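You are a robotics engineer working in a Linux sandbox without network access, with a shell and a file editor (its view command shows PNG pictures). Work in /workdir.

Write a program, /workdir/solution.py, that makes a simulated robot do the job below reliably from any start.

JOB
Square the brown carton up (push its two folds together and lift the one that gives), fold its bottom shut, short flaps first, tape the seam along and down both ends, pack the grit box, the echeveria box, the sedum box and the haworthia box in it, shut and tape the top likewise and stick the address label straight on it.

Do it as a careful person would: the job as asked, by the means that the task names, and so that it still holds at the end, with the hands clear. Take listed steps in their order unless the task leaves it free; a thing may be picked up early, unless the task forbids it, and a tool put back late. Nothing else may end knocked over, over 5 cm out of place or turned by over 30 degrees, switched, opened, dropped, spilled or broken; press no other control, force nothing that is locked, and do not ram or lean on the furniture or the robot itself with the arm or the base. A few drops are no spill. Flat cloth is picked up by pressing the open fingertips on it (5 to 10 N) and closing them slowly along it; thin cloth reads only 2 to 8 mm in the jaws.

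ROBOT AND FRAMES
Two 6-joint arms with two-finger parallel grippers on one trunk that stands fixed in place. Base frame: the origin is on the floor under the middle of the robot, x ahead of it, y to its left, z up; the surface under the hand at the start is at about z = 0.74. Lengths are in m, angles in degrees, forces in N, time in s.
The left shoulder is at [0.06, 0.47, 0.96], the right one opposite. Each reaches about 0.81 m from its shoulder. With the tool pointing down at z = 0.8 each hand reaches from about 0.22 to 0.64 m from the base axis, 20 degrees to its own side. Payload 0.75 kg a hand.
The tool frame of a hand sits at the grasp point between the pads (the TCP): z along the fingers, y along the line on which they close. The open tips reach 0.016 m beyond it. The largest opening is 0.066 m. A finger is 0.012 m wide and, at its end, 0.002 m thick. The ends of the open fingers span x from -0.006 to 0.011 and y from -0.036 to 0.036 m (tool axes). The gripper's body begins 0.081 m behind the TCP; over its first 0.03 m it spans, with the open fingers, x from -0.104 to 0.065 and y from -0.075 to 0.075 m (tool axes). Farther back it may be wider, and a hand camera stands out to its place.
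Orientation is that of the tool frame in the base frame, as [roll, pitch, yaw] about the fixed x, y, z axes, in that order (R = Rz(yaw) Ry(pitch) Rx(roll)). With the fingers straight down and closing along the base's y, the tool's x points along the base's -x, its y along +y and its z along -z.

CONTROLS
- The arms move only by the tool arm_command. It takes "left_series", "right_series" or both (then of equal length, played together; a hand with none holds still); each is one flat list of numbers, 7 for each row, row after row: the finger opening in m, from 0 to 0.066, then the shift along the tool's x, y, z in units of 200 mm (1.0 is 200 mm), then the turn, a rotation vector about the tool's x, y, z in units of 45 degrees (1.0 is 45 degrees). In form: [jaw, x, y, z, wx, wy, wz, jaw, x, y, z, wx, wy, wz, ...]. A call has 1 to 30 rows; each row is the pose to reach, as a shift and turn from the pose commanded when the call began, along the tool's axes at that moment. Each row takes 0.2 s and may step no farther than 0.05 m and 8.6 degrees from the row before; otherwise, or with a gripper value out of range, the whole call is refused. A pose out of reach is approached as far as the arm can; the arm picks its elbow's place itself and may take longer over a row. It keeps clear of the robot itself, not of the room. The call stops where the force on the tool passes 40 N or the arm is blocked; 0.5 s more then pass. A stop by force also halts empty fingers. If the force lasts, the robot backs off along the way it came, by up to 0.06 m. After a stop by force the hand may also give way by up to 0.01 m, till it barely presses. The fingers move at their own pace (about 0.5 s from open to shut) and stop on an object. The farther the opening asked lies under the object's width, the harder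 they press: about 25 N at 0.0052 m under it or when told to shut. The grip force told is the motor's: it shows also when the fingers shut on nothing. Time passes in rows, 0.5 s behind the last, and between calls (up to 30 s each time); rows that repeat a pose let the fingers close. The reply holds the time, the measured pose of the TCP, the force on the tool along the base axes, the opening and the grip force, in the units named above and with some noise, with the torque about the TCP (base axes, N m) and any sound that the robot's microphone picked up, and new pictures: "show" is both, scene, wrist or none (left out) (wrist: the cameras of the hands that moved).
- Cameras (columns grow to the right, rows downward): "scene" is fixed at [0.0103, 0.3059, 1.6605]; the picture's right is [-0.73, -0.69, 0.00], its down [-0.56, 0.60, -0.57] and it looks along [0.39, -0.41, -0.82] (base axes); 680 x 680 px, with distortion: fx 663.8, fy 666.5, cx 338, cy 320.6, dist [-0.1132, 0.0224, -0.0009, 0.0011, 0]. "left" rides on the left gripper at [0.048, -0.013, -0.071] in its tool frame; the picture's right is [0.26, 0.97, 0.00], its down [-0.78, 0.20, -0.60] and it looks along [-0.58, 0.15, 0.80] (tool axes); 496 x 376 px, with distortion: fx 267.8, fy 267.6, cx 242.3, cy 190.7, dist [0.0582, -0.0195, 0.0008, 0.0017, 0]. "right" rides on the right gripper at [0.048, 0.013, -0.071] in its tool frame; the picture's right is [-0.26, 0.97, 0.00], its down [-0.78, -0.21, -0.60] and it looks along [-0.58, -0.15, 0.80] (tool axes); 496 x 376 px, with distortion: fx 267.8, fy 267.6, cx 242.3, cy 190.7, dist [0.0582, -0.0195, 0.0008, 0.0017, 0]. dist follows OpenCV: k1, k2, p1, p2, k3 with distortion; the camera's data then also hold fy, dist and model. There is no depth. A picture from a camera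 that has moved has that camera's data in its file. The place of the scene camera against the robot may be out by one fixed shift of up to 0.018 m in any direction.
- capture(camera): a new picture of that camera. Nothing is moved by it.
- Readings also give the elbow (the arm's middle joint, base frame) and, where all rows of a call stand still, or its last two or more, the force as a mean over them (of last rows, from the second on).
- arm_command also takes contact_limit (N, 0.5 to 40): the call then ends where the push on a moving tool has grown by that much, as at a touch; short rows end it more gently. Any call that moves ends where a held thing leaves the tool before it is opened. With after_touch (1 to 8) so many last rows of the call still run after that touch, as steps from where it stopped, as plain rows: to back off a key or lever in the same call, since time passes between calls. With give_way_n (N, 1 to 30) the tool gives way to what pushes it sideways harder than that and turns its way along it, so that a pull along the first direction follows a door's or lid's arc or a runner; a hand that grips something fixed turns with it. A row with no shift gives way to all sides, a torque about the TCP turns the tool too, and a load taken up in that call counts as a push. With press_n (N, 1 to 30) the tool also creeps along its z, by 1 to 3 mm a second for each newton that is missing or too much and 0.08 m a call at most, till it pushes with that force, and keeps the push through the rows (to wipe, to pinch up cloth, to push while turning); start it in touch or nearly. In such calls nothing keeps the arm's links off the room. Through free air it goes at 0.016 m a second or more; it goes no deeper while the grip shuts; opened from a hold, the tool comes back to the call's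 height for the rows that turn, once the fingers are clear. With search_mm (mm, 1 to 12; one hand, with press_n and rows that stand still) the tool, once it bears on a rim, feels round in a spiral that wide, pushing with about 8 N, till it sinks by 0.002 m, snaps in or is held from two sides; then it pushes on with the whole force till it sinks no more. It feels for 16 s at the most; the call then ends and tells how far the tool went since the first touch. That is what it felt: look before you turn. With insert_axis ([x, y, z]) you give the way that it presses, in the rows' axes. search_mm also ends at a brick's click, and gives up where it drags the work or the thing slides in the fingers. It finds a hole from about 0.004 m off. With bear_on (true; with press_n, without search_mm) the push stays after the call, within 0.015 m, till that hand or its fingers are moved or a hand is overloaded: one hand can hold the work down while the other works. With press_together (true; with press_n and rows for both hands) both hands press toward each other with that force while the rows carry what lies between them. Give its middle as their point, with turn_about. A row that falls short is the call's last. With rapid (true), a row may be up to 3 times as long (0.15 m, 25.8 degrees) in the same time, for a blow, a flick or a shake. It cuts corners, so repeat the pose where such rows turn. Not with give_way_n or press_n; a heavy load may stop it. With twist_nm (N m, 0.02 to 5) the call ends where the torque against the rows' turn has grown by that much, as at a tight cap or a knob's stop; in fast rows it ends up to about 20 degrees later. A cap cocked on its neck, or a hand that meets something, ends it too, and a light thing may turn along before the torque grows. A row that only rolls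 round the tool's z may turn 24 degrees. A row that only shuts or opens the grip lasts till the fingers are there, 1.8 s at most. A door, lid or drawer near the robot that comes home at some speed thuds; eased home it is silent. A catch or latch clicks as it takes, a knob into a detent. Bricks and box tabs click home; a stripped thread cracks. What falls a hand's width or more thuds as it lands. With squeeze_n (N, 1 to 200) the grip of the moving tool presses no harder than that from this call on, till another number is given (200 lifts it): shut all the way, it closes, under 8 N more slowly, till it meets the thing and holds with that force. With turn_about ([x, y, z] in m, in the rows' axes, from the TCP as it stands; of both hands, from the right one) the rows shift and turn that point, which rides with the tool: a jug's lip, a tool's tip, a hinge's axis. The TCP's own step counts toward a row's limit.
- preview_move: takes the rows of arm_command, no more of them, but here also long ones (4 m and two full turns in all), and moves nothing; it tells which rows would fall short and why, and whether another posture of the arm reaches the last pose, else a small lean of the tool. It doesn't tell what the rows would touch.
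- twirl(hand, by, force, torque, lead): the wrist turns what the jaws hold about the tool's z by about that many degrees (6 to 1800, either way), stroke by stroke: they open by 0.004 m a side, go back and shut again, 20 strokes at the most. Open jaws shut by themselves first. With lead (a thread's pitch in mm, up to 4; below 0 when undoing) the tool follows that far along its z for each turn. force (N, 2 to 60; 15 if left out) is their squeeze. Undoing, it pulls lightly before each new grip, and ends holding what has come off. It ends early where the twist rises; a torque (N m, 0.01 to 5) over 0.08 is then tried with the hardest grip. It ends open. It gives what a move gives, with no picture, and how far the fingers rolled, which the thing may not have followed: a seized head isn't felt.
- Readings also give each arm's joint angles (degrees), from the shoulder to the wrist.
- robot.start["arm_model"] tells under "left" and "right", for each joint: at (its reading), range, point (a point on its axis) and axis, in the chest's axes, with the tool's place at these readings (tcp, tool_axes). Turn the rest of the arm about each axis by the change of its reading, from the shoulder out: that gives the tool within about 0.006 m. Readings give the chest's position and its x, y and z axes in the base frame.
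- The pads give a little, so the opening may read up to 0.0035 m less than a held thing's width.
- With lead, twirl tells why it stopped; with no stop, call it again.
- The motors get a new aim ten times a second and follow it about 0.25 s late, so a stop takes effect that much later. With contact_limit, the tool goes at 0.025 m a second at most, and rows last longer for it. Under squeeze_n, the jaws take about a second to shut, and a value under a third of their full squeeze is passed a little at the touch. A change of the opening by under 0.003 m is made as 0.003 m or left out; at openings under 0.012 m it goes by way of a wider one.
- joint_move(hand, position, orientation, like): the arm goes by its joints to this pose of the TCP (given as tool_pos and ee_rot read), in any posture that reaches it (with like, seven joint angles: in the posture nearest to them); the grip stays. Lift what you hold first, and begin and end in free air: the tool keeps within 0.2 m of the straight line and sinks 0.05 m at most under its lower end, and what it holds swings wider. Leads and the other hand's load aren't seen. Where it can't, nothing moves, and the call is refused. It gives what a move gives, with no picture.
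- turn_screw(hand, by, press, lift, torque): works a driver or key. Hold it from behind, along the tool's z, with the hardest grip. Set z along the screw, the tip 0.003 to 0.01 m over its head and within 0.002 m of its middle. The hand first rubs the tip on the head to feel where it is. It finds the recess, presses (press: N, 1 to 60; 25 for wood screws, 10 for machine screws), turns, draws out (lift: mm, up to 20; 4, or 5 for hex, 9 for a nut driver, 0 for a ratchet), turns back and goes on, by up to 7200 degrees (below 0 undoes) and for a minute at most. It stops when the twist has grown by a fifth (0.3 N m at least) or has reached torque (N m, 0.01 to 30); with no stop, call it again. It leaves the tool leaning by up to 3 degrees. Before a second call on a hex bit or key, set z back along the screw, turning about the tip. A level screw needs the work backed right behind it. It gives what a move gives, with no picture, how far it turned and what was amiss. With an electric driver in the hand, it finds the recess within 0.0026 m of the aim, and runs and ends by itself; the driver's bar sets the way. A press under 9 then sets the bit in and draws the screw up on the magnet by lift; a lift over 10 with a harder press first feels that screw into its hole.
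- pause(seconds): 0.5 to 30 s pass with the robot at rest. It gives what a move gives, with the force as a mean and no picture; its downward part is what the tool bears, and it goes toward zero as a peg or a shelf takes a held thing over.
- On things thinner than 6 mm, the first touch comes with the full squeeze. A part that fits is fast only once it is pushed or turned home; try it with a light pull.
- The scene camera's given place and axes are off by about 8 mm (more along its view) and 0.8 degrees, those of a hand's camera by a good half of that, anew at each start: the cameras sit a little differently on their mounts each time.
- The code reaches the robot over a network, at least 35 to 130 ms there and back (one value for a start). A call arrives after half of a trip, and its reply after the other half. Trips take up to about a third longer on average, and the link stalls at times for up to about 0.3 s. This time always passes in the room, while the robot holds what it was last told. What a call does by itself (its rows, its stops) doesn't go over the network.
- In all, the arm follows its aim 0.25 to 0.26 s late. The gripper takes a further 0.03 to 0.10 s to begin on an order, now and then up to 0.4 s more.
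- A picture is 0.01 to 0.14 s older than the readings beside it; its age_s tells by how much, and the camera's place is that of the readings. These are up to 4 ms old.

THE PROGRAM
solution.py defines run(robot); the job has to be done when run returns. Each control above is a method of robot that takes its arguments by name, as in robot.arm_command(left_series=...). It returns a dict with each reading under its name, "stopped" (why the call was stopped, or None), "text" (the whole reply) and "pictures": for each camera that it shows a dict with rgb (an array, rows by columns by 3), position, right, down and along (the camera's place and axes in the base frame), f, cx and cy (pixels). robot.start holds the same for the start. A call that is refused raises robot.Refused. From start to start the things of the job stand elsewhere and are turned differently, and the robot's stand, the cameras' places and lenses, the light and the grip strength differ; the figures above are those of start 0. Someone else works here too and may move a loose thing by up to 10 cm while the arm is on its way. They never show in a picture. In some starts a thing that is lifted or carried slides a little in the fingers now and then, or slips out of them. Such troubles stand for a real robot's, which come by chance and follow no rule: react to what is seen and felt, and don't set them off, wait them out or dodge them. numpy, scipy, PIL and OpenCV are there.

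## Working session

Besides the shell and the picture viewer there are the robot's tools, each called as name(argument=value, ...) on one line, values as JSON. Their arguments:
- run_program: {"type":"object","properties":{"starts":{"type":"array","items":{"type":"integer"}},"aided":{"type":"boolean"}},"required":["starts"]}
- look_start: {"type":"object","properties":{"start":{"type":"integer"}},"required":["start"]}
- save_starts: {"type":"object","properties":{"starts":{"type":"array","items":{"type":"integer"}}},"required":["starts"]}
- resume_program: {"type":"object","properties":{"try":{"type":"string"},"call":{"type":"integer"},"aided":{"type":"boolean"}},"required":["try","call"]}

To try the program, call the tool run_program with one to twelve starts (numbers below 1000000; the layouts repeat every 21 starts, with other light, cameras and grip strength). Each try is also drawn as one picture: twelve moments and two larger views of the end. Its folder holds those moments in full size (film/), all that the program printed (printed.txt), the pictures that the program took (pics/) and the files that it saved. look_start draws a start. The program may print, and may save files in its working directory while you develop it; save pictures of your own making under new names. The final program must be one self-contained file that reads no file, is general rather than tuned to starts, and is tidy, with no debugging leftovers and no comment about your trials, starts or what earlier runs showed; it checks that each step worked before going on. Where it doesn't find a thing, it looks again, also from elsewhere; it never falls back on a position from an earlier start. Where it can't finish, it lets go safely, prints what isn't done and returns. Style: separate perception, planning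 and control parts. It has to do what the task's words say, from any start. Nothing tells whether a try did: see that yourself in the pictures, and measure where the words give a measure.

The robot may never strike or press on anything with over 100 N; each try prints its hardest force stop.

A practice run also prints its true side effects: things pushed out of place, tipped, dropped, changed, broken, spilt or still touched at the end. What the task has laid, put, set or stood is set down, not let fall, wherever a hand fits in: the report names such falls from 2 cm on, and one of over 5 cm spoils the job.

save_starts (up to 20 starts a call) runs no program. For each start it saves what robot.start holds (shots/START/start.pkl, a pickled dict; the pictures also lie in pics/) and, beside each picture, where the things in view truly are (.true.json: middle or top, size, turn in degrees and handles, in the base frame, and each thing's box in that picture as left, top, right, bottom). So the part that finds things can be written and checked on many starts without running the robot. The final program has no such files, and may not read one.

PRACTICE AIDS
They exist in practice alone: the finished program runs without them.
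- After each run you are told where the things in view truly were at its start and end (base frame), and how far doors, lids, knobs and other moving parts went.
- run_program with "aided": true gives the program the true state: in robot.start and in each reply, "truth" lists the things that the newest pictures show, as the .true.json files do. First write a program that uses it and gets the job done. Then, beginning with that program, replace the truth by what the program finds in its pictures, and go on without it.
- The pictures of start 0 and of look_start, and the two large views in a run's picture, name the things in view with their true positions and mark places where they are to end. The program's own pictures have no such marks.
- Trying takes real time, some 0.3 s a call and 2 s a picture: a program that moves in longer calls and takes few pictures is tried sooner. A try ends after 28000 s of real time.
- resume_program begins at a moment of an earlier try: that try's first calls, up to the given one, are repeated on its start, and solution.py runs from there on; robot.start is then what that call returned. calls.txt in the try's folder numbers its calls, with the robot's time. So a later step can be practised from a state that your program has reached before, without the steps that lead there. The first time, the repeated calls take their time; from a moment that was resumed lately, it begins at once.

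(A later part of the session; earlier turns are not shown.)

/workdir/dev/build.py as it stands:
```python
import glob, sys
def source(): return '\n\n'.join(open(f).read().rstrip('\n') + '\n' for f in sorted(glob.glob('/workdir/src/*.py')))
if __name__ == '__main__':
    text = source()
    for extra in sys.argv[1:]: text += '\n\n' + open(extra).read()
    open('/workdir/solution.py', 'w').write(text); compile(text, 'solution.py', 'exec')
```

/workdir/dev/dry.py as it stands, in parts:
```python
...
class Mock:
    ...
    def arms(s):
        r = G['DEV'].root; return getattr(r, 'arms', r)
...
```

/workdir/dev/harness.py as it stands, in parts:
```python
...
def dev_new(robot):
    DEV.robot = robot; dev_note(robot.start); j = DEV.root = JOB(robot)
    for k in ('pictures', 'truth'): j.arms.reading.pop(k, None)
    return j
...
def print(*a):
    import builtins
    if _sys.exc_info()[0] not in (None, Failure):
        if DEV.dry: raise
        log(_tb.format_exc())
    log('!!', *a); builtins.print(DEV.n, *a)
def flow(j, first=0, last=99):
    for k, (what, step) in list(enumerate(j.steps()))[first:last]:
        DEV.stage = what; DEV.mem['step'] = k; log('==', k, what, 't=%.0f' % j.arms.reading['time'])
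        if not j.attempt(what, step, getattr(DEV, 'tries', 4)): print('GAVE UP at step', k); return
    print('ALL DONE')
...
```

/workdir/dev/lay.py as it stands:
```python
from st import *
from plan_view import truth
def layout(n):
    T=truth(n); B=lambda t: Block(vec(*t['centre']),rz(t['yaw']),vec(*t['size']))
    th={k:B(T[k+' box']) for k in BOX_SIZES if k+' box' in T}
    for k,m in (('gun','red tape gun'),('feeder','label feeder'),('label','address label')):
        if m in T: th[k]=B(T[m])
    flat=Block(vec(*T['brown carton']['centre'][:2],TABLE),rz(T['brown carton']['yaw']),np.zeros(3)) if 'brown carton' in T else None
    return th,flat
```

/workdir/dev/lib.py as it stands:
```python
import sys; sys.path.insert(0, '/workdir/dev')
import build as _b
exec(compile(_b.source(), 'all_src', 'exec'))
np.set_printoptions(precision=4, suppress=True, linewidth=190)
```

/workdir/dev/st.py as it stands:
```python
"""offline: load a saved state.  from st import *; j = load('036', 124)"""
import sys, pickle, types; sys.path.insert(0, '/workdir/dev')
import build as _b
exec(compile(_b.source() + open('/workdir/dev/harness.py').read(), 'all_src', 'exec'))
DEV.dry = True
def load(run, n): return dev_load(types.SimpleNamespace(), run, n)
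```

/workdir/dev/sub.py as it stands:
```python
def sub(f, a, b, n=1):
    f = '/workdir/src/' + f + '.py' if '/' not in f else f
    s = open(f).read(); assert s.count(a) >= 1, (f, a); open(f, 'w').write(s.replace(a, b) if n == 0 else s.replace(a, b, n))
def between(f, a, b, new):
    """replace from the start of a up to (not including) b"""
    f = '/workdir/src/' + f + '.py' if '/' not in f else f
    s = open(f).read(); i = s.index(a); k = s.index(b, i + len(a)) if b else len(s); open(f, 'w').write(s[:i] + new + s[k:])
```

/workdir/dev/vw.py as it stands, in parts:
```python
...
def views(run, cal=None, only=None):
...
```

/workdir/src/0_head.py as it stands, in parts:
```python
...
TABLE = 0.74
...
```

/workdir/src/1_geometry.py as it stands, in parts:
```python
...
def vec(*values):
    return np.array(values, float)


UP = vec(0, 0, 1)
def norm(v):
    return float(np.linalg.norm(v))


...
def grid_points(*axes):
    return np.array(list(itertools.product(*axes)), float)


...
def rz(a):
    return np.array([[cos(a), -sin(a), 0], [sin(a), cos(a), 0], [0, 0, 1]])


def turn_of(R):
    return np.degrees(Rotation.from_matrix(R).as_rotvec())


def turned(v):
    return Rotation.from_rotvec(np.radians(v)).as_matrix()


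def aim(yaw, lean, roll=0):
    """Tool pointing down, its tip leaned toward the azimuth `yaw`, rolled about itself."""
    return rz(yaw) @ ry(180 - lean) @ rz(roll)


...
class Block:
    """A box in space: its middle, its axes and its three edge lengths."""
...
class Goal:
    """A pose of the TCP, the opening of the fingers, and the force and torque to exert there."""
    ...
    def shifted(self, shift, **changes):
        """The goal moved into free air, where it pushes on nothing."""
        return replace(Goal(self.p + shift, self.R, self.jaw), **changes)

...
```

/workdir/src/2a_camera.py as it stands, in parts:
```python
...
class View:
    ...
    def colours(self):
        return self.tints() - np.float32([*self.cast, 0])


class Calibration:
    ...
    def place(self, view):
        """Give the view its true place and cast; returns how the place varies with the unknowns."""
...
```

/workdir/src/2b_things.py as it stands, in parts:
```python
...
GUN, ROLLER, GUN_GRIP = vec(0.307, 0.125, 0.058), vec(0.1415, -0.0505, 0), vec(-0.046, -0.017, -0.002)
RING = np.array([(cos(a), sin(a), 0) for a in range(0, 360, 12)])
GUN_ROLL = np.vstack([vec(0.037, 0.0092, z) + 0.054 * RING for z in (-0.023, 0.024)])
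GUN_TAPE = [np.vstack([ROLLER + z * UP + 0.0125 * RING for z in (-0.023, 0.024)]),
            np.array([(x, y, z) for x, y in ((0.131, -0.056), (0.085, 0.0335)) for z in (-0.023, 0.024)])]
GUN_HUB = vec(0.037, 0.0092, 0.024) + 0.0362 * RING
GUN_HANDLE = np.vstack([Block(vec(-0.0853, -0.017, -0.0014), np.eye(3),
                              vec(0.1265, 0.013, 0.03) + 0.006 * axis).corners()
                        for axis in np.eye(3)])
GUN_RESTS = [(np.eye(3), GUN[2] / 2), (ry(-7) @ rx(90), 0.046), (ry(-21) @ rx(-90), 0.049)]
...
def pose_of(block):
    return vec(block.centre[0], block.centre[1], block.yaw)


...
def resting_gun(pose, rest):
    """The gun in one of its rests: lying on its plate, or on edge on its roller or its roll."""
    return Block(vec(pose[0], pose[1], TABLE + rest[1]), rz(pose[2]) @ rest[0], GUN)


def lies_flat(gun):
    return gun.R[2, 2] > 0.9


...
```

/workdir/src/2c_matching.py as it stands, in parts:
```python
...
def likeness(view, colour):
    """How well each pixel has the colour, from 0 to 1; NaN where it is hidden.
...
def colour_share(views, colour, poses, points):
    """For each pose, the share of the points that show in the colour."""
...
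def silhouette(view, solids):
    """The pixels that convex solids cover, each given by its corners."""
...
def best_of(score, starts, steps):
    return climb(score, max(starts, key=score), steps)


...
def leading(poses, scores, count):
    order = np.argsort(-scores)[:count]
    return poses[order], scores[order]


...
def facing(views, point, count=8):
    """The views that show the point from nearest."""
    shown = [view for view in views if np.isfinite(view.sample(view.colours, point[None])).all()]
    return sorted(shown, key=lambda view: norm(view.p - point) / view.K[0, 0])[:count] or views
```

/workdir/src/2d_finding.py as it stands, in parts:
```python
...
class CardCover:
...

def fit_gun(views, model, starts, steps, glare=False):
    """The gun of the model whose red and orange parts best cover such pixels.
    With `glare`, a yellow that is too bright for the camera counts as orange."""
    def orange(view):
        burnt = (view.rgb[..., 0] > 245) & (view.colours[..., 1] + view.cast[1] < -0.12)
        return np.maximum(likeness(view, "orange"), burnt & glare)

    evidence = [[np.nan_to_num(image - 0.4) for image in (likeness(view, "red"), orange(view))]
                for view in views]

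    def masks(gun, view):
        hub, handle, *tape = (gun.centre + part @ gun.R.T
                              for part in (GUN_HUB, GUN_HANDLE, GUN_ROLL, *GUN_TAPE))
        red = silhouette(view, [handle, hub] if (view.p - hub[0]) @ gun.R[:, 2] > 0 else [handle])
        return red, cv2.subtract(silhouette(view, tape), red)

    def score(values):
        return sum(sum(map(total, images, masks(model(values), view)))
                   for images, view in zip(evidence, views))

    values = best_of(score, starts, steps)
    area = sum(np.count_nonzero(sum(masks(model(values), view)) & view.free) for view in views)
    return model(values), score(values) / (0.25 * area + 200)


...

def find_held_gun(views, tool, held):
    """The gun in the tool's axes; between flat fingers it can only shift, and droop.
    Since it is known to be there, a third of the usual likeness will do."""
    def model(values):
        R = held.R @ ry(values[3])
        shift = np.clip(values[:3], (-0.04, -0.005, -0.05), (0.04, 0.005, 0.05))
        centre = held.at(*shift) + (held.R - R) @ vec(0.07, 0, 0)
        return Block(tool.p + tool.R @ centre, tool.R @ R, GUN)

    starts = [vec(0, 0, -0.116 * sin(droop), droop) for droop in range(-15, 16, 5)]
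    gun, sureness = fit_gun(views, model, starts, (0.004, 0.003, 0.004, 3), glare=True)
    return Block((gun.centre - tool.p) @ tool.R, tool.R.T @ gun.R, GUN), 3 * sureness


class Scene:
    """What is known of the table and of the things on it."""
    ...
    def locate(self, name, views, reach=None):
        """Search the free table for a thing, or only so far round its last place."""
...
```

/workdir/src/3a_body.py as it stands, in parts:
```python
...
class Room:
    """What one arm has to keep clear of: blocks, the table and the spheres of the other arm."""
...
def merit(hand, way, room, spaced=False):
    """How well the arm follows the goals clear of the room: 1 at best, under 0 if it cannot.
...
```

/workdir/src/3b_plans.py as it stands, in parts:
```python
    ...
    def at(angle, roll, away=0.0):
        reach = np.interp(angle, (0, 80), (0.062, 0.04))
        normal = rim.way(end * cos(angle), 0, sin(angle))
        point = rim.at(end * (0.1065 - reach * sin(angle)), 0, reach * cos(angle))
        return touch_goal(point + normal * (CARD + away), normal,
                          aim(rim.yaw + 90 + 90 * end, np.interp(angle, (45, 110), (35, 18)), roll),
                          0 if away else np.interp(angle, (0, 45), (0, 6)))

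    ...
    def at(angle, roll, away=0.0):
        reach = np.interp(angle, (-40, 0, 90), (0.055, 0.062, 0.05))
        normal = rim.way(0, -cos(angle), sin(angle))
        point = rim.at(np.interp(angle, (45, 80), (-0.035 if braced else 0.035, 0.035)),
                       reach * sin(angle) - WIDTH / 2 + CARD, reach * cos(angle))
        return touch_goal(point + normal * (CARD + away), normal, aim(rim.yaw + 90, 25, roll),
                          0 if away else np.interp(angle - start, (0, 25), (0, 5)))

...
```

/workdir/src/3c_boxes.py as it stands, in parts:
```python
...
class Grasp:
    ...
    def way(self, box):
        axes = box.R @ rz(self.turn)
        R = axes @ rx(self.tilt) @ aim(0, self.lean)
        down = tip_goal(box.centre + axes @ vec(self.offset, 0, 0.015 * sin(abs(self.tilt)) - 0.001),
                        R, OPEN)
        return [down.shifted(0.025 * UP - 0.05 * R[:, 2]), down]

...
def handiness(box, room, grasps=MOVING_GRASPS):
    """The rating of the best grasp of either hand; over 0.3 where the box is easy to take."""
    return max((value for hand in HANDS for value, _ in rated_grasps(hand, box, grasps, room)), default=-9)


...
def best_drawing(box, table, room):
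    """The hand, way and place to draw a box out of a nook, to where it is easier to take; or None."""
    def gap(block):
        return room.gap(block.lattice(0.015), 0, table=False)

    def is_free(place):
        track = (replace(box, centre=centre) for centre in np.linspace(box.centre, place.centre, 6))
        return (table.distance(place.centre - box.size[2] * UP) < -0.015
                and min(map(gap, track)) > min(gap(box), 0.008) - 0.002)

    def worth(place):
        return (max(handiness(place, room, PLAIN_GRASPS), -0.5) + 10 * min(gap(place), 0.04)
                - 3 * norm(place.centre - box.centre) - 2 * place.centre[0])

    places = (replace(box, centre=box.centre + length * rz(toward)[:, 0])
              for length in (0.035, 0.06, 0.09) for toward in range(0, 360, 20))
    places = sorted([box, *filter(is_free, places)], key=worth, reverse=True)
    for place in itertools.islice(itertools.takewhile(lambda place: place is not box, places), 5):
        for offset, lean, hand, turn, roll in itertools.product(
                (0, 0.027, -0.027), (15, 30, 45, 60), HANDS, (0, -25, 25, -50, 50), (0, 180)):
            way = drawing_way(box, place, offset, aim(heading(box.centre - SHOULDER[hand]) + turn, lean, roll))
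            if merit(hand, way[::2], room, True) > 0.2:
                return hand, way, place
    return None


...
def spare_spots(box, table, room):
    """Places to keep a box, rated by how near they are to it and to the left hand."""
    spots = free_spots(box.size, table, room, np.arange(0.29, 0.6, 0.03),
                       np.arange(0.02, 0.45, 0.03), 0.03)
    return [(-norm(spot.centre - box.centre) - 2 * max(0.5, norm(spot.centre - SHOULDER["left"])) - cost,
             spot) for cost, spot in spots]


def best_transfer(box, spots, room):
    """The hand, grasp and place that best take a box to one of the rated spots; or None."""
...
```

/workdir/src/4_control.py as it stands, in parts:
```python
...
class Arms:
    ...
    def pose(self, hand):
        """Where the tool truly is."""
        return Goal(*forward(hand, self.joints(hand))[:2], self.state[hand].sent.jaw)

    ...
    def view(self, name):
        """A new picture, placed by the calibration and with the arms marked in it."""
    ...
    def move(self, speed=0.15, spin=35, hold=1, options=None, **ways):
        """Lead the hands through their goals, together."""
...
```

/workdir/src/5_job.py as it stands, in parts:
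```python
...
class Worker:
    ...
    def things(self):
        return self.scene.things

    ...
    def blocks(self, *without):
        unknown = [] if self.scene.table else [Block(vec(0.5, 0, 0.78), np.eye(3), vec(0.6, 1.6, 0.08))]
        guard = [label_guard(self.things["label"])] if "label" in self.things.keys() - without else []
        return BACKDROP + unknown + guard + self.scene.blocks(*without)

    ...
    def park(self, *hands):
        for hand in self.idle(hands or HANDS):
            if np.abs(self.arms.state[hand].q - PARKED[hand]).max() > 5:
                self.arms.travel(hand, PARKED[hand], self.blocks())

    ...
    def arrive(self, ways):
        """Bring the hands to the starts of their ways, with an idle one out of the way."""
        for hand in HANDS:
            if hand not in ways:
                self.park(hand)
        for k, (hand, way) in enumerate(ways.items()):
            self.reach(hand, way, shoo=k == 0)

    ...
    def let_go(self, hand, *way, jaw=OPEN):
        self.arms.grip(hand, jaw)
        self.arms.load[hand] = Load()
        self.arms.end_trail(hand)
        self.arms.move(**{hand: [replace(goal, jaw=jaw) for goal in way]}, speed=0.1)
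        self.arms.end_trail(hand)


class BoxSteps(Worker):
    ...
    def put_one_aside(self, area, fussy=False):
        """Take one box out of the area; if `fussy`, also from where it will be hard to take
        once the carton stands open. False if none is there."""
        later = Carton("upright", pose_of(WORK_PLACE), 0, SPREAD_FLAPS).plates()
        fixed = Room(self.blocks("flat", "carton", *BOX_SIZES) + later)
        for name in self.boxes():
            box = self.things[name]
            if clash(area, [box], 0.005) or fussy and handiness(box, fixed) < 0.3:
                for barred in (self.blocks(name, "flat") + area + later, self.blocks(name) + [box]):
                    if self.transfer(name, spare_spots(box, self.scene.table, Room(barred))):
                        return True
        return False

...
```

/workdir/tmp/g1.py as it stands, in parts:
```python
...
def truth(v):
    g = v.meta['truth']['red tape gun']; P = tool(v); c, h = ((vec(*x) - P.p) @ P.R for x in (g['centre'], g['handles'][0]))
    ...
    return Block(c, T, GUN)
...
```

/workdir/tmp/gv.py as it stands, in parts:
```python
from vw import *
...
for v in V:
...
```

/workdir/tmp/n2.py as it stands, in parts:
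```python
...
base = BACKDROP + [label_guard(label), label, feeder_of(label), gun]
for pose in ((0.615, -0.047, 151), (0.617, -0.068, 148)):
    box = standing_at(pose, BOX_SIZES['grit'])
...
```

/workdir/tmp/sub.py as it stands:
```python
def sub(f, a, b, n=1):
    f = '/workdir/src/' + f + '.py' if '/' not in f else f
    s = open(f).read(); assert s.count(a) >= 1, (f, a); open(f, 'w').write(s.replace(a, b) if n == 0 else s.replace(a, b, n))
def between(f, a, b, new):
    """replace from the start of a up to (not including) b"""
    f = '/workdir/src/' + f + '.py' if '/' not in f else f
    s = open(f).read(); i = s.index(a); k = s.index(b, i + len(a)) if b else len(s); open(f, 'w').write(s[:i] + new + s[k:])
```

```bash
cd /workdir; ./py - <<'E'
from sub import *
sub('3c_boxes', """        track = (replace(box, centre=centre) for centre in np.linspace(box.centre, place.centre, 6))""",
"""        track = (replace(box, centre=centre) for centre in np.linspace(box.centre, place.centre, 10))""")
sub('3c_boxes', """                - 3 * norm(place.centre - box.centre) - 2 * place.centre[0])""",
"""                - 2.5 * norm(place.centre - box.centre) - 2 * place.centre[0])""")
sub('3c_boxes', """              for length in (0.035, 0.06, 0.09) for toward in range(0, 360, 20))""",
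"""              for length in (0.035, 0.06, 0.09, 0.13, 0.17, 0.21) for toward in range(0, 360, 10))""")
sub('3c_boxes', """            if merit(hand, way[::2], room, True) > 0.2:""", """            if merit(hand, way[::2], room) > 0.2:""")
E
./py tmp/n2.py; ./py tmp/nk.py 1 2>&1 | tail -45
```

```text
(0.615, -0.047, 151) now -9 later -9
left []
right []
draw ('right', array([  0.615,  -0.257, 151.   ]), array([ 0.5624,  0.4286, -0.7071])) 0.7436723709106445
transfer None 0.31005430221557617
(0.617, -0.068, 148) now -9 later -9
left []
right []
draw ('right', array([  0.617,  -0.238, 148.   ]), array([ 0.5734,  0.4138, -0.7071])) 0.7028427124023438
transfer None 0.3310279846191406
2 hawo 1 [   0.58    0.06 -144.  ] | flat -0.54 draw l [-0.13  0.02] 2.4s | open -0.97 draw l [-0.13  0.02] 3.4s
4 hawo 2 [ 0.53  0.19 41.  ] | flat  0.05 draw l [-0.09  0.  ] 4.9s | open  0.05 draw l [-0.09  0.  ] 5.8s
5 hawo 0 [  0.53   0.09 101.  ] | flat -0.90 draw l [-0.06  0.01] 3.2s | open -0.90 draw l [-0.06  0.01] 5.0s
6 grit 1 [  0.66   0.2  -86.  ] | flat -0.43 draw l [-0.13  0.  ] 1.9s | open -0.43 draw l [-0.13  0.  ] 2.3s
7 eche 0 [   0.54    0.04 -109.  ] | flat  0.10 grasp  | open -9.00 draw l [-0.08  0.03] 5.0s
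8 hawo 1 [   0.54    0.12 -103.  ] | flat -9.00 draw l [-0.09  0.  ] 3.8s | open -9.00 draw l [-0.09  0.  ] 5.6s
8 hawo 2 [   0.54    0.15 -103.  ] | flat -0.29 draw l [-0.06  0.  ] 3.9s | open -0.29 draw l [-0.06  0.  ] 6.0s
9 grit 0 [  0.59   0.19 179.  ] | flat  0.14 grasp  | open  0.14 grasp 
9 hawo 0 [ 0.52  0.1  40.  ] | flat  0.29 grasp  | open  0.29 grasp 
11 grit 0 [ 0.46  0.16 92.  ] | flat  0.07 draw l [-0.06  0.  ] 5.0s | open  0.07 draw l [-0.06  0.  ] 7.0s
11 hawo 1 [  0.53   0.1  178.  ] | flat -0.08 draw l [-0.09 -0.02] 1.9s | open -0.08 draw l [-0.09 -0.02] 3.2s
12 hawo 0 [ 0.53  0.01 23.  ] | flat  0.41 grasp  | open -0.77 draw l [-0.16  0.06] 4.3s
12 hawo 2 [ 0.61  0.   23.  ] | flat -0.20 draw r [-0.2   0.07] 1.3s | open -9.00 NONE 
13 grit 0 [  0.62  -0.05 151.  ] | flat -9.00 draw r [ 0.   -0.17] 0.5s | open -9.00 NONE 
13 grit 1 [  0.62  -0.12 151.  ] | flat -0.43 draw r [ 0.   -0.13] 0.7s | open -9.00 NONE 
13 grit 2 [  0.6   -0.14 151.  ] | flat  0.02 draw r [ 0.02 -0.09] 0.7s | open -9.00 draw r [-0.02 -0.13] 2.7s
13 sedu 0 [  0.47   0.04 115.  ] | flat  0.13 grasp  | open  0.13 grasp 
15 eche 0 [ 0.63  0.17 -7.  ] | flat -0.21 draw l [-0.08  0.03] 2.1s | open -0.21 draw l [-0.08  0.03] 2.8s
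16 sedu 1 [ 0.67  0.25 44.  ] | flat -0.24 draw l [-0.13  0.  ] 2.1s | open -0.24 draw l [-0.13  0.  ] 2.8s
16 hawo 0 [ 0.54  0.08 66.  ] | flat -0.35 draw l [-0.09  0.  ] 2.7s | open -0.73 draw l [-0.09  0.  ] 4.4s
19 hawo 2 [ 0.55  0.09 24.  ] | flat  0.27 grasp  | open  0.27 grasp 
Counter({'all': 138, ('flat', 'draw'): 15, ('open', 'draw'): 14, ('flat', 'grasp'): 6, ('open', 'grasp'): 4, ('open', 'NONE'): 3})
```

```bash
cd /workdir; ./py - <<'E'
from sub import *
sub('5_job', """        \"\"\"Take one box out of the area; if `fussy`, also from where it will be hard to take
        once the carton stands open. False if none is there.\"\"\"""", """        \"\"\"Take one box out of the area; if `fussy`, also from behind it, and from where it will be
        hard to take once the carton stands open. False if none is there.\"\"\"""")
sub('5_job', """fussy and handiness(box, fixed) < 0.3:""", """fussy and (box.centre[1] < -0.1 or handiness(box, fixed) < 0.3):""")
E
sed -i 's/for pose in ((0.615, -0.047, 151), (0.617, -0.068, 148)):/for pose in ((0.615, -0.24, 151), (0.617, -0.2, 120), (0.63, -0.23, 180)):/' tmp/n2.py; ./py tmp/n2.py
```

```text
(0.615, -0.24, 151) now 0.7524233131950825 later 0.3629550792872427
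left []
right [(0.7524233131950825, Grasp(turn=0, lean=-20, tilt=0, offset=np.int64(0))), (0.6541666666666746, Grasp(turn=0, lean=-30, tilt=0, offset=np.int64(0))), (0.6244023984776492, Grasp(turn=180, lean=20, tilt=0, offset=np.int64(0)))]
draw ('right', array([  0.627 ,  -0.2729, 151.    ]), array([ 0.2391,  0.0991, -0.9659])) 1.2688474655151367
transfer None 0.7102499008178711
(0.617, -0.2, 120) now 0.16614507623370112 later -0.07816437427995404
left []
right [(0.16614507623370112, Grasp(turn=0, lean=0, tilt=-12, offset=np.float64(-0.0))), (0.16614507623370112, Grasp(turn=180, lean=0, tilt=12, offset=np.float64(-0.0))), (0.09830506035934095, Grasp(turn=0, lean=-10, tilt=-12, offset=np.int64(0)))]
draw ('right', array([  0.617,  -0.37 , 120.   ]), array([ 0.2329,  0.1129, -0.9659])) 0.7419776916503906
transfer None 0.5910630226135254
(0.63, -0.23, 180) now 0.7669107915300033 later 0.1665654520972742
left []
right [(0.7669107915300033, Grasp(turn=0, lean=-20, tilt=0, offset=np.int64(0))), (0.6541666666666655, Grasp(turn=0, lean=-30, tilt=0, offset=np.int64(0))), (0.62440239847764, Grasp(turn=180, lean=20, tilt=0, offset=np.int64(0)))]
draw None 1.6281003952026367
transfer None 0.6868557929992676
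```

```bash
cd /workdir; cat >> tmp/n2.py <<'E'
    t = time.time(); r = best_transfer(box, spare_spots(box, table, Room(base + others + [flat, box])), room); print('transfer2', r and (r[0], r[1], pose_of(r[2])), time.time() - t)
E
./py tmp/n2.py | grep transfer2
```

```text
transfer2 ('right', Grasp(turn=0, lean=-20, tilt=0, offset=np.int64(0)), array([  0.35,   0.02, 165.  ])) 0.5417308807373047
transfer2 ('right', Grasp(turn=0, lean=0, tilt=-12, offset=np.float64(-0.0)), array([  0.32,   0.05, 120.  ])) 0.4813563823699951
transfer2 ('right', Grasp(turn=0, lean=-20, tilt=0, offset=np.int64(0)), array([   0.35,    0.05, -165.  ])) 0.47434544563293457
```

```bash
cd /workdir; ./py tmp/gv.py; grep -n "find_gun\|== TEST\|!!" runs/089_start5/log.txt | cut -c1-170 | head -50
```

```text
3:153    find_gun [518 -508] 10.2 up 1.00 0.00 sure 1.41 true [[0.519, -0.506, 0.769], 10.0, 0] 8.1s
11:153 !! ALL DONE
19:170 == TEST 0 1
21:174    find_gun [496 -468] 8.0 up 1.00 0.00 sure 1.38 true [[0.497, -0.466, 0.769], 8.0, 0] 0.3s
29:195    find_gun [516 -504] 11.2 up 1.00 0.00 sure 1.36 true [[0.517, -0.502, 0.769], 11.0, 0] 0.6s
31:195 !! ALL DONE
43:212 == TEST 1 2
45:216    find_gun [252 -443] 137.5 up 0.00 0.99 sure 0.88 true [[0.36, -0.565, 0.789], -66.0, 90] 0.3s
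47:244    find_gun [362 -573] -64.5 up 0.00 0.99 sure 0.79 true [[0.36, -0.565, 0.789], -66.0, 90] 1.6s
49:273    find_gun [388 -581] -66.0 up 1.00 0.00 sure -0.44 true [[0.36, -0.565, 0.789], -66.0, 90] 2.2s
51:301    find_gun [360 -568] -64.5 up 0.00 0.99 sure 0.29 true [[0.36, -0.565, 0.789], -66.0, 90] 2.2s
53:301 !! Could not see the tape gun home: the gun cannot be found.
55:314    find_gun [248 -449] 141.2 up 0.00 0.99 sure 0.94 true [[0.36, -0.565, 0.789], -66.0, 90] 0.3s
57:345    find_gun [407 -688] 110.5 up 0.00 -0.93 sure 0.99 true [[0.36, -0.565, 0.789], -66.0, 90] 1.5s
59:374    find_gun [383 -575] -67.5 up 1.00 0.00 sure -0.49 true [[0.36, -0.565, 0.789], -66.0, 90] 1.6s
61:402    find_gun [361 -567] -66.0 up 0.00 -0.93 sure 0.26 true [[0.36, -0.565, 0.789], -66.0, 90] 1.4s
63:402 !! Could not see the tape gun home: the gun cannot be found.
65:415    find_gun [219 -507] 169.5 up 0.00 0.99 sure 0.90 true [[0.36, -0.565, 0.789], -66.0, 90] 0.3s
67:446    find_gun [359 -569] -64.5 up 0.00 0.99 sure 0.83 true [[0.36, -0.565, 0.789], -66.0, 90] 1.6s
69:475    find_gun [404 -595] -64.5 up 1.00 0.00 sure -0.48 true [[0.36, -0.565, 0.789], -66.0, 90] 1.7s
71:503    find_gun [422 -684] 124.8 up 0.00 -0.93 sure 0.52 true [[0.36, -0.565, 0.789], -66.0, 90] 1.3s
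73:503 !! Could not see the tape gun home: the gun cannot be found.
75:516    find_gun [246 -448] 141.5 up 0.00 0.99 sure 0.99 true [[0.36, -0.565, 0.789], -66.0, 90] 0.2s
77:547    find_gun [412 -689] 116.7 up 0.00 -0.93 sure 0.98 true [[0.36, -0.565, 0.789], -66.0, 90] 1.5s
79:576    find_gun [390 -606] -70.5 up 1.00 0.00 sure -0.40 true [[0.36, -0.565, 0.789], -66.0, 90] 2.5s
81:604    find_gun [380 -610] -63.5 up 0.00 0.99 sure 0.26 true [[0.36, -0.565, 0.789], -66.0, 90] 1.7s
83:604 !! Could not see the tape gun home: the gun cannot be found.
84:604 !! GAVE UP at step 5
104:609 !! FAILED in see the tape gun home Failure('a move was stopped: stopped in row 4 (right hand): the force on the tool passed its limit at 40 N (the readings are fr
105:609 !! end at call 609 real 532 s
```

View /workdir/tmp/m.png

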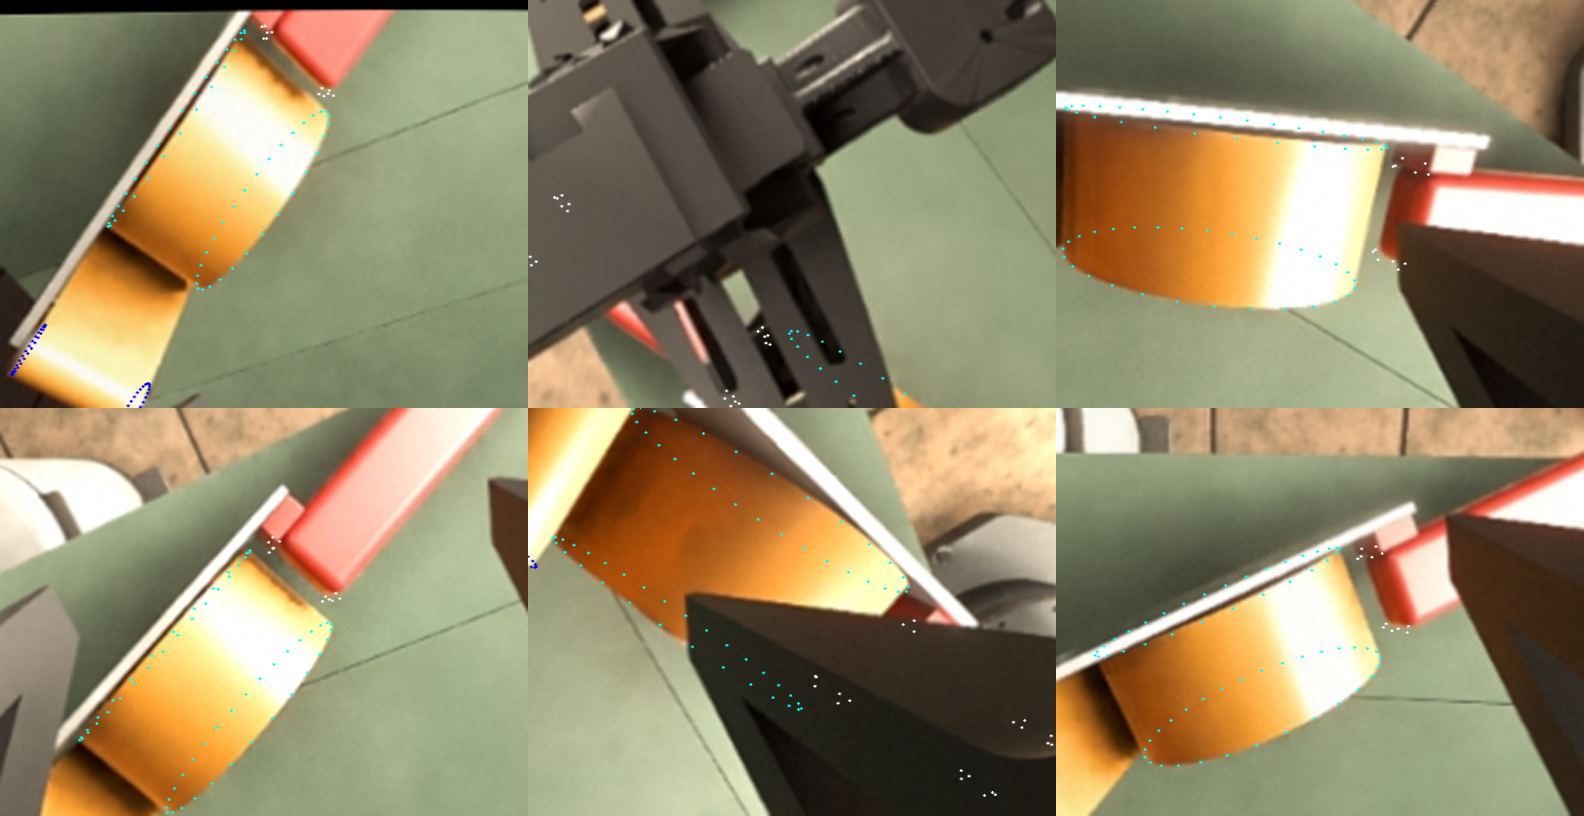

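```bash
cd /workdir; ./py - <<'E'
from sub import *
between('2d_finding', 'def fit_gun(', 'def find_held_gun(', '''def fit_gun(views, model, starts, steps, glare=False, blind=False):
    """The gun of the model whose red and orange parts best cover such pixels, its sureness and its score.
    With `glare`, a yellow that is too bright for the camera counts as orange;
    with `blind`, other pixels that are too bright count neither way."""
    def evidence(view):
        burnt = view.rgb[..., 0] > 245
        yellow = burnt & (view.colours[..., 1] + view.cast[1] < -0.12) & glare
        images = likeness(view, "red"), np.maximum(likeness(view, "orange"), yellow)
        unknown = burnt & (np.maximum(*images) < 0.4) & blind
        return [np.nan_to_num(image - 0.4) * ~unknown for image in images], view.free & ~unknown

    def masks(gun, view):
        hub, handle, *tape = (gun.centre + part @ gun.R.T
                              for part in (GUN_HUB, GUN_HANDLE, GUN_ROLL, *GUN_TAPE))
        red = silhouette(view, [handle, hub] if (view.p - hub[0]) @ gun.R[:, 2] > 0 else [handle])
        return red, cv2.subtract(silhouette(view, tape), red)

    def score(values):
        return sum(sum(map(total, pair, masks(model(values), view))) for pair, view in zip(images, views))

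    images, known = zip(*map(evidence, views))
    values = best_of(score, starts, steps)
    area = sum(np.count_nonzero(sum(masks(model(values), view)) & shown) for view, shown in zip(views, known))
    return model(values), score(values) / (0.25 * area + 200), score(values)


def find_gun(views, poses):
    """The gun is taken to lie flat, unless it shows clearly better on edge, where it glares."""
    red = np.vstack([grid_points(np.linspace(-0.145, -0.045, 5), [-0.017], [0.011]),
                     GUN_HUB.mean(0) + 0.026 * RING[::6]])
    orange = GUN_ROLL.mean(0) + 0.04 * RING[::4]

    def on_edge(rest):
        shares = sum(colour_share(views, colour, poses, points @ rest[0].T + rest[1] * UP)
                     for colour, points in (("red", red), ("orange", orange)))
        starts = leading(poses, shares, 150)[0]
        return fit_gun(near(starts[0], 6), partial(resting_gun, rest=rest), starts, steps, True, True)

    def near(pose, count):
        return facing(views, vec(*pose[:2], TABLE + GUN[2]), count)

    steps, start = (0.006, 0.006, 4), poses[np.argmax(colour_share(views, "red", poses, red + GUN[2] / 2 * UP))]
    flat = fit_gun(near(start, 4), partial(resting_gun, rest=GUN_RESTS[0]), [start], steps)
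    if flat[1] > 1.25:
        return flat[:2]
    edge = max(map(on_edge, GUN_RESTS[1:]), key=lambda found: found[2])
    return (edge if edge[1] > flat[1] + 0.4 and edge[2] > 1.2 * flat[2] else flat)[:2]


''')
sub('2d_finding', 'gun, sureness = fit_gun(views, model, starts', 'gun, sureness, _ = fit_gun(views, model, starts')
E
cat > tmp/g2.py <<'E'
from vw import *
import lib, sys, time
G = find_gun.__globals__; _f = G['fit_gun']
def spy(*a, **k):
    r = _f(*a, **k); print('      ', np.round(pose_of(r[0]), 3), np.round(r[0].R[2, 1:], 2), 'sure %.2f score %.0f' % r[1:], len(a[0])); return r
G['fit_gun'] = spy
V = views('089_start5', only=lambda m: (212 < m['n'] < 450 or 100 < m['n'] < 153) and not m['quick'])
s = Scene(); s.table = Block(vec(0.3 + 0.35, -0.2, TABLE - 0.5), np.eye(3), vec(0.7, 1.2, 1))
s.things['gun'] = resting_gun((0.516, -0.504, 11), GUN_RESTS[0])
for a, b, reach in ((100, 153, None), (212, 216, 0.13), (216, 244, None), (244, 273, None), (273, 301, None), (301, 314, 0.13), (314, 345, None), (345, 374, None), (374, 402, None), (415, 446, None)):
    W = [v for v in V if a < v.meta['n'] <= b]; t = time.time()
    g, sure = s.locate('gun', W, reach); print(a, b, len(W), np.round(pose_of(g), 3), np.round(g.R[2, 1:], 2), '%.2f' % sure, '%.1fs' % (time.time() - t))
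E
./py tmp/g2.py
```

```text
0        [ 0.518 -0.508 10.25 ] [0. 1.] sure 1.49 score 12827 4
0 100 153 13 [ 0.518 -0.508 10.25 ] [0. 1.] 1.49 1.8s
0        [  0.357  -0.526 156.   ] [0. 1.] sure -0.54 score -696 1
0        [  0.379  -0.605 -64.5  ] [0.99 0.  ] sure 1.07 score 2007 1
0        [  0.359  -0.567 -65.25 ] [-0.93  0.  ] sure 1.60 score 3674 1
0 212 216 2 [  0.359  -0.567 -65.25 ] [-0.93  0.  ] 1.60 0.4s
0        [  0.374  -0.543 -57.5  ] [0. 1.] sure -0.50 score -3539 2
0        [  0.372  -0.59  -64.5  ] [0.99 0.  ] sure 1.24 score 7176 2
0        [  0.359  -0.565 -65.5  ] [-0.93  0.  ] sure 1.59 score 11130 2
0 216 244 7 [  0.359  -0.565 -65.5  ] [-0.93  0.  ] 1.59 2.8s
0        [  0.388  -0.581 -66.   ] [0. 1.] sure -0.44 score -1949 2
0        [  0.374  -0.592 -65.5  ] [0.99 0.  ] sure 0.92 score 2000 1
0        [  0.36   -0.565 -66.25 ] [-0.93  0.  ] sure 1.27 score 6553 2
0 244 273 7 [  0.36   -0.565 -66.25 ] [-0.93  0.  ] 1.27 2.5s
0        [  0.401  -0.616 -63.75 ] [0. 1.] sure -0.21 score -1196 2
0        [  0.359  -0.567 -64.5  ] [0.99 0.  ] sure 1.31 score 7024 2
0        [  0.36   -0.566 -65.5  ] [-0.93  0.  ] sure 1.40 score 9331 2
0 273 301 7 [  0.36   -0.566 -65.5  ] [-0.93  0.  ] 1.40 3.0s
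0        [  0.404  -0.62  -64.   ] [0. 1.] sure -0.44 score -1377 2
0        [  0.378  -0.606 -65.5  ] [0.99 0.  ] sure 0.39 score 792 1
0        [  0.381  -0.609 -65.25 ] [-0.93  0.  ] sure 0.12 score 322 1
0 301 314 5 [  0.378  -0.606 -65.5  ] [0.99 0.  ] 0.39 0.8s
0        [  0.372  -0.543 -57.75 ] [0. 1.] sure -0.49 score -3542 2
0        [  0.374  -0.594 -63.5  ] [0.99 0.  ] sure 1.20 score 7200 2
0        [  0.359  -0.565 -65.75 ] [-0.93  0.  ] sure 1.58 score 11317 2
0 314 345 7 [  0.359  -0.565 -65.75 ] [-0.93  0.  ] 1.58 3.3s
0        [  0.384  -0.575 -67.75 ] [0. 1.] sure -0.49 score -2223 2
0        [  0.368  -0.58  -65.5  ] [0.99 0.  ] sure 0.75 score 1666 1
0        [  0.361  -0.565 -66.5  ] [-0.93  0.  ] sure 0.71 score 3671 2
0 345 374 7 [  0.361  -0.565 -66.5  ] [-0.93  0.  ] 0.71 3.0s
0        [  0.401  -0.615 -63.5  ] [0. 1.] sure -0.23 score -1318 2
0        [  0.359  -0.567 -64.5  ] [0.99 0.  ] sure 1.31 score 6959 2
0        [  0.36   -0.565 -65.5  ] [-0.93  0.  ] sure 1.52 score 10100 2
0 374 402 7 [  0.36   -0.565 -65.5  ] [-0.93  0.  ] 1.52 3.0s
0        [  0.374  -0.543 -57.5  ] [0. 1.] sure -0.49 score -3462 2
0        [  0.374  -0.594 -64.5  ] [0.99 0.  ] sure 1.24 score 7322 2
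0        [  0.359  -0.565 -66.   ] [-0.93  0.  ] sure 1.62 score 11400 2
0 415 446 7 [  0.359  -0.565 -66.   ] [-0.93  0.  ] 1.62 3.3s
```

```bash
cd /workdir; grep -n "def tipping_ways" -A32 src/3b_plans.py; cat > tmp/e.py <<'E'
def trial(robot):
    j = dev_new(robot); arms = j.arms; DEV.tries = 3
    if not DEV.dry and norm(vec(*DEV.truth.get('grit box', dict(centre=(0, 0, 0)))['centre'][:2]) - (0.615, -0.047)) < 0.02:
        return flow(j, 0, 12)
    flow(j, 0, 1)
    home = j.things["gun"]
    for k, (rest, dyaw, rise) in enumerate([(2, 20, 0.02), (1, -15, 0.012), (1, 30, 0.03), (2, -20, 0.02), (1, 0, 0.025)]):
        gun = j.things["gun"]; room = Room(j.blocks("gun"))
        if not lies_flat(gun): return
        place = resting_gun((gun.centre[0] - 0.02, gun.centre[1] - 0.02, gun.yaw + dyaw), GUN_RESTS[rest])
        def way(lean, roll, part):
            grip = Goal(gun.at(-0.04, -0.017, -0.002), aim(gun.yaw, lean, roll), 0.045)
            R = rz(place.yaw) @ turned(part * turn_of(GUN_RESTS[rest][0]))
            end = Goal(place.centre + rise * UP + R @ vec(-0.04, -0.017, -0.002), R @ gun.R.T @ grip.R, 0.0)
            return [grip.shifted(0.06 * UP), grip, grip.shifted(0.06 * UP, jaw=0.0), end.shifted(0.05 * UP), end]
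        ways = [way(l, r, p) for p in (0.95, 0.85, 0.75, 0.65) for l in (30, 20, 40, 10) for r in (180, 0)]
        w = next((w for w in ways if merit("right", w, room) > 0), None)
        if w is None: log('no way', k); continue
        j.arrive({"right": w}); arms.move(right=w[1], speed=0.08); arms.grip("right", 0.0, rows=5)
        arms.move(right=w[2:], speed=0.06); j.let_go("right", w[-1].shifted(-0.05 * w[-1].R[:, 2] + 0.01 * UP), w[-1].shifted(-0.05 * w[-1].R[:, 2] + 0.08 * UP))
        j.park(); j.gun_home = home; log('== TEST', k, rest)
        flow(j, 5, 6)
        j.park()
E
cp tmp/e.py tmp/e_gun.py; ./go 5 4
```

```text
322:def tipping_ways(gun):
323-    """Ways for the shut fingers to push a gun that stands on edge over onto its plate."""
324-    face = gun.at(*GUN_HUB.mean(0)) + 0.03 * UP
325-    for turn, lean in itertools.product((0, -45, 45), (0, 15, 30)):
326-        touch = touch_goal(face, gun.R[:, 2], aim(heading(face - SHOULDER["right"]) + turn, lean))
327-        yield [touch.shifted(gun.way(0, 0, away) + rise * UP)
328-               for away, rise in ((0.04, 0.06), (0.04, 0), (-0.06, 0), (-0.06, 0.06))]
329-
330-
331-def homing_ways(gun, home):
332-    """Ways to slide a lying gun by its handle to its home, or failing that part of the way there."""
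333-    shift = vec(*(home.centre - gun.centre)[:2], wrap(home.yaw - gun.yaw))
334-    for part, lean, roll in itertools.product((1, 0.5), (48, 30, 10, -10), (180, 0)):
335-        stations = (standing_at(pose_of(gun) + part * t * shift, GUN) for t in np.linspace(0, 1, 5))
336-        slide = [Goal(at.at(-0.06, *GUN_GRIP[1:]), aim(at.yaw, lean, roll), 0.045) for at in stations]
337-        yield [slide[0].shifted(0.06 * UP), *slide, slide[-1].shifted(0.06 * UP)]
338-
339-
340-def gun_goal(held, rim, x, z, pitch, push=(0, 0)):
341-    """The goal that puts the held gun's roller at x and z from the rim's middle. A positive
342-    pitch leans the handle to the left end. The gun rocks in the fingers as on a spring."""
343-    axes = rim.R @ ry(-pitch) @ frame(vec(0, -1, 0), vec(1, 0, 0))
344-    push = rim.way(push[0], 0, push[1])
345-    torque = -(np.cross(GUN_CENTRE - GUN_GRIP, GUN_WEIGHT * axes[2])
346-               + np.cross(ROLLER - GUN_GRIP, push @ axes))
347-    rocked = held.R @ rz(GUN_GIVE * torque[2])
348-    R = axes @ rocked.T
349-    return Goal(rim.at(x, 0, z) - R @ (held.at(*GUN_GRIP) + rocked @ (ROLLER - GUN_GRIP)), R, 0.0, push)
350-
351-
352-def gun_way(held, rim, *stations):
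353-    """Goals through stations of (x, z, pitch, push along x, push along z)."""
354-    stations = np.array([station + (0,) * (5 - len(station)) for station in stations], float)
218 ALL DONE
234 ALL DONE
235 end at call 235 real 2 s
dry run ok, calls up to 235
```

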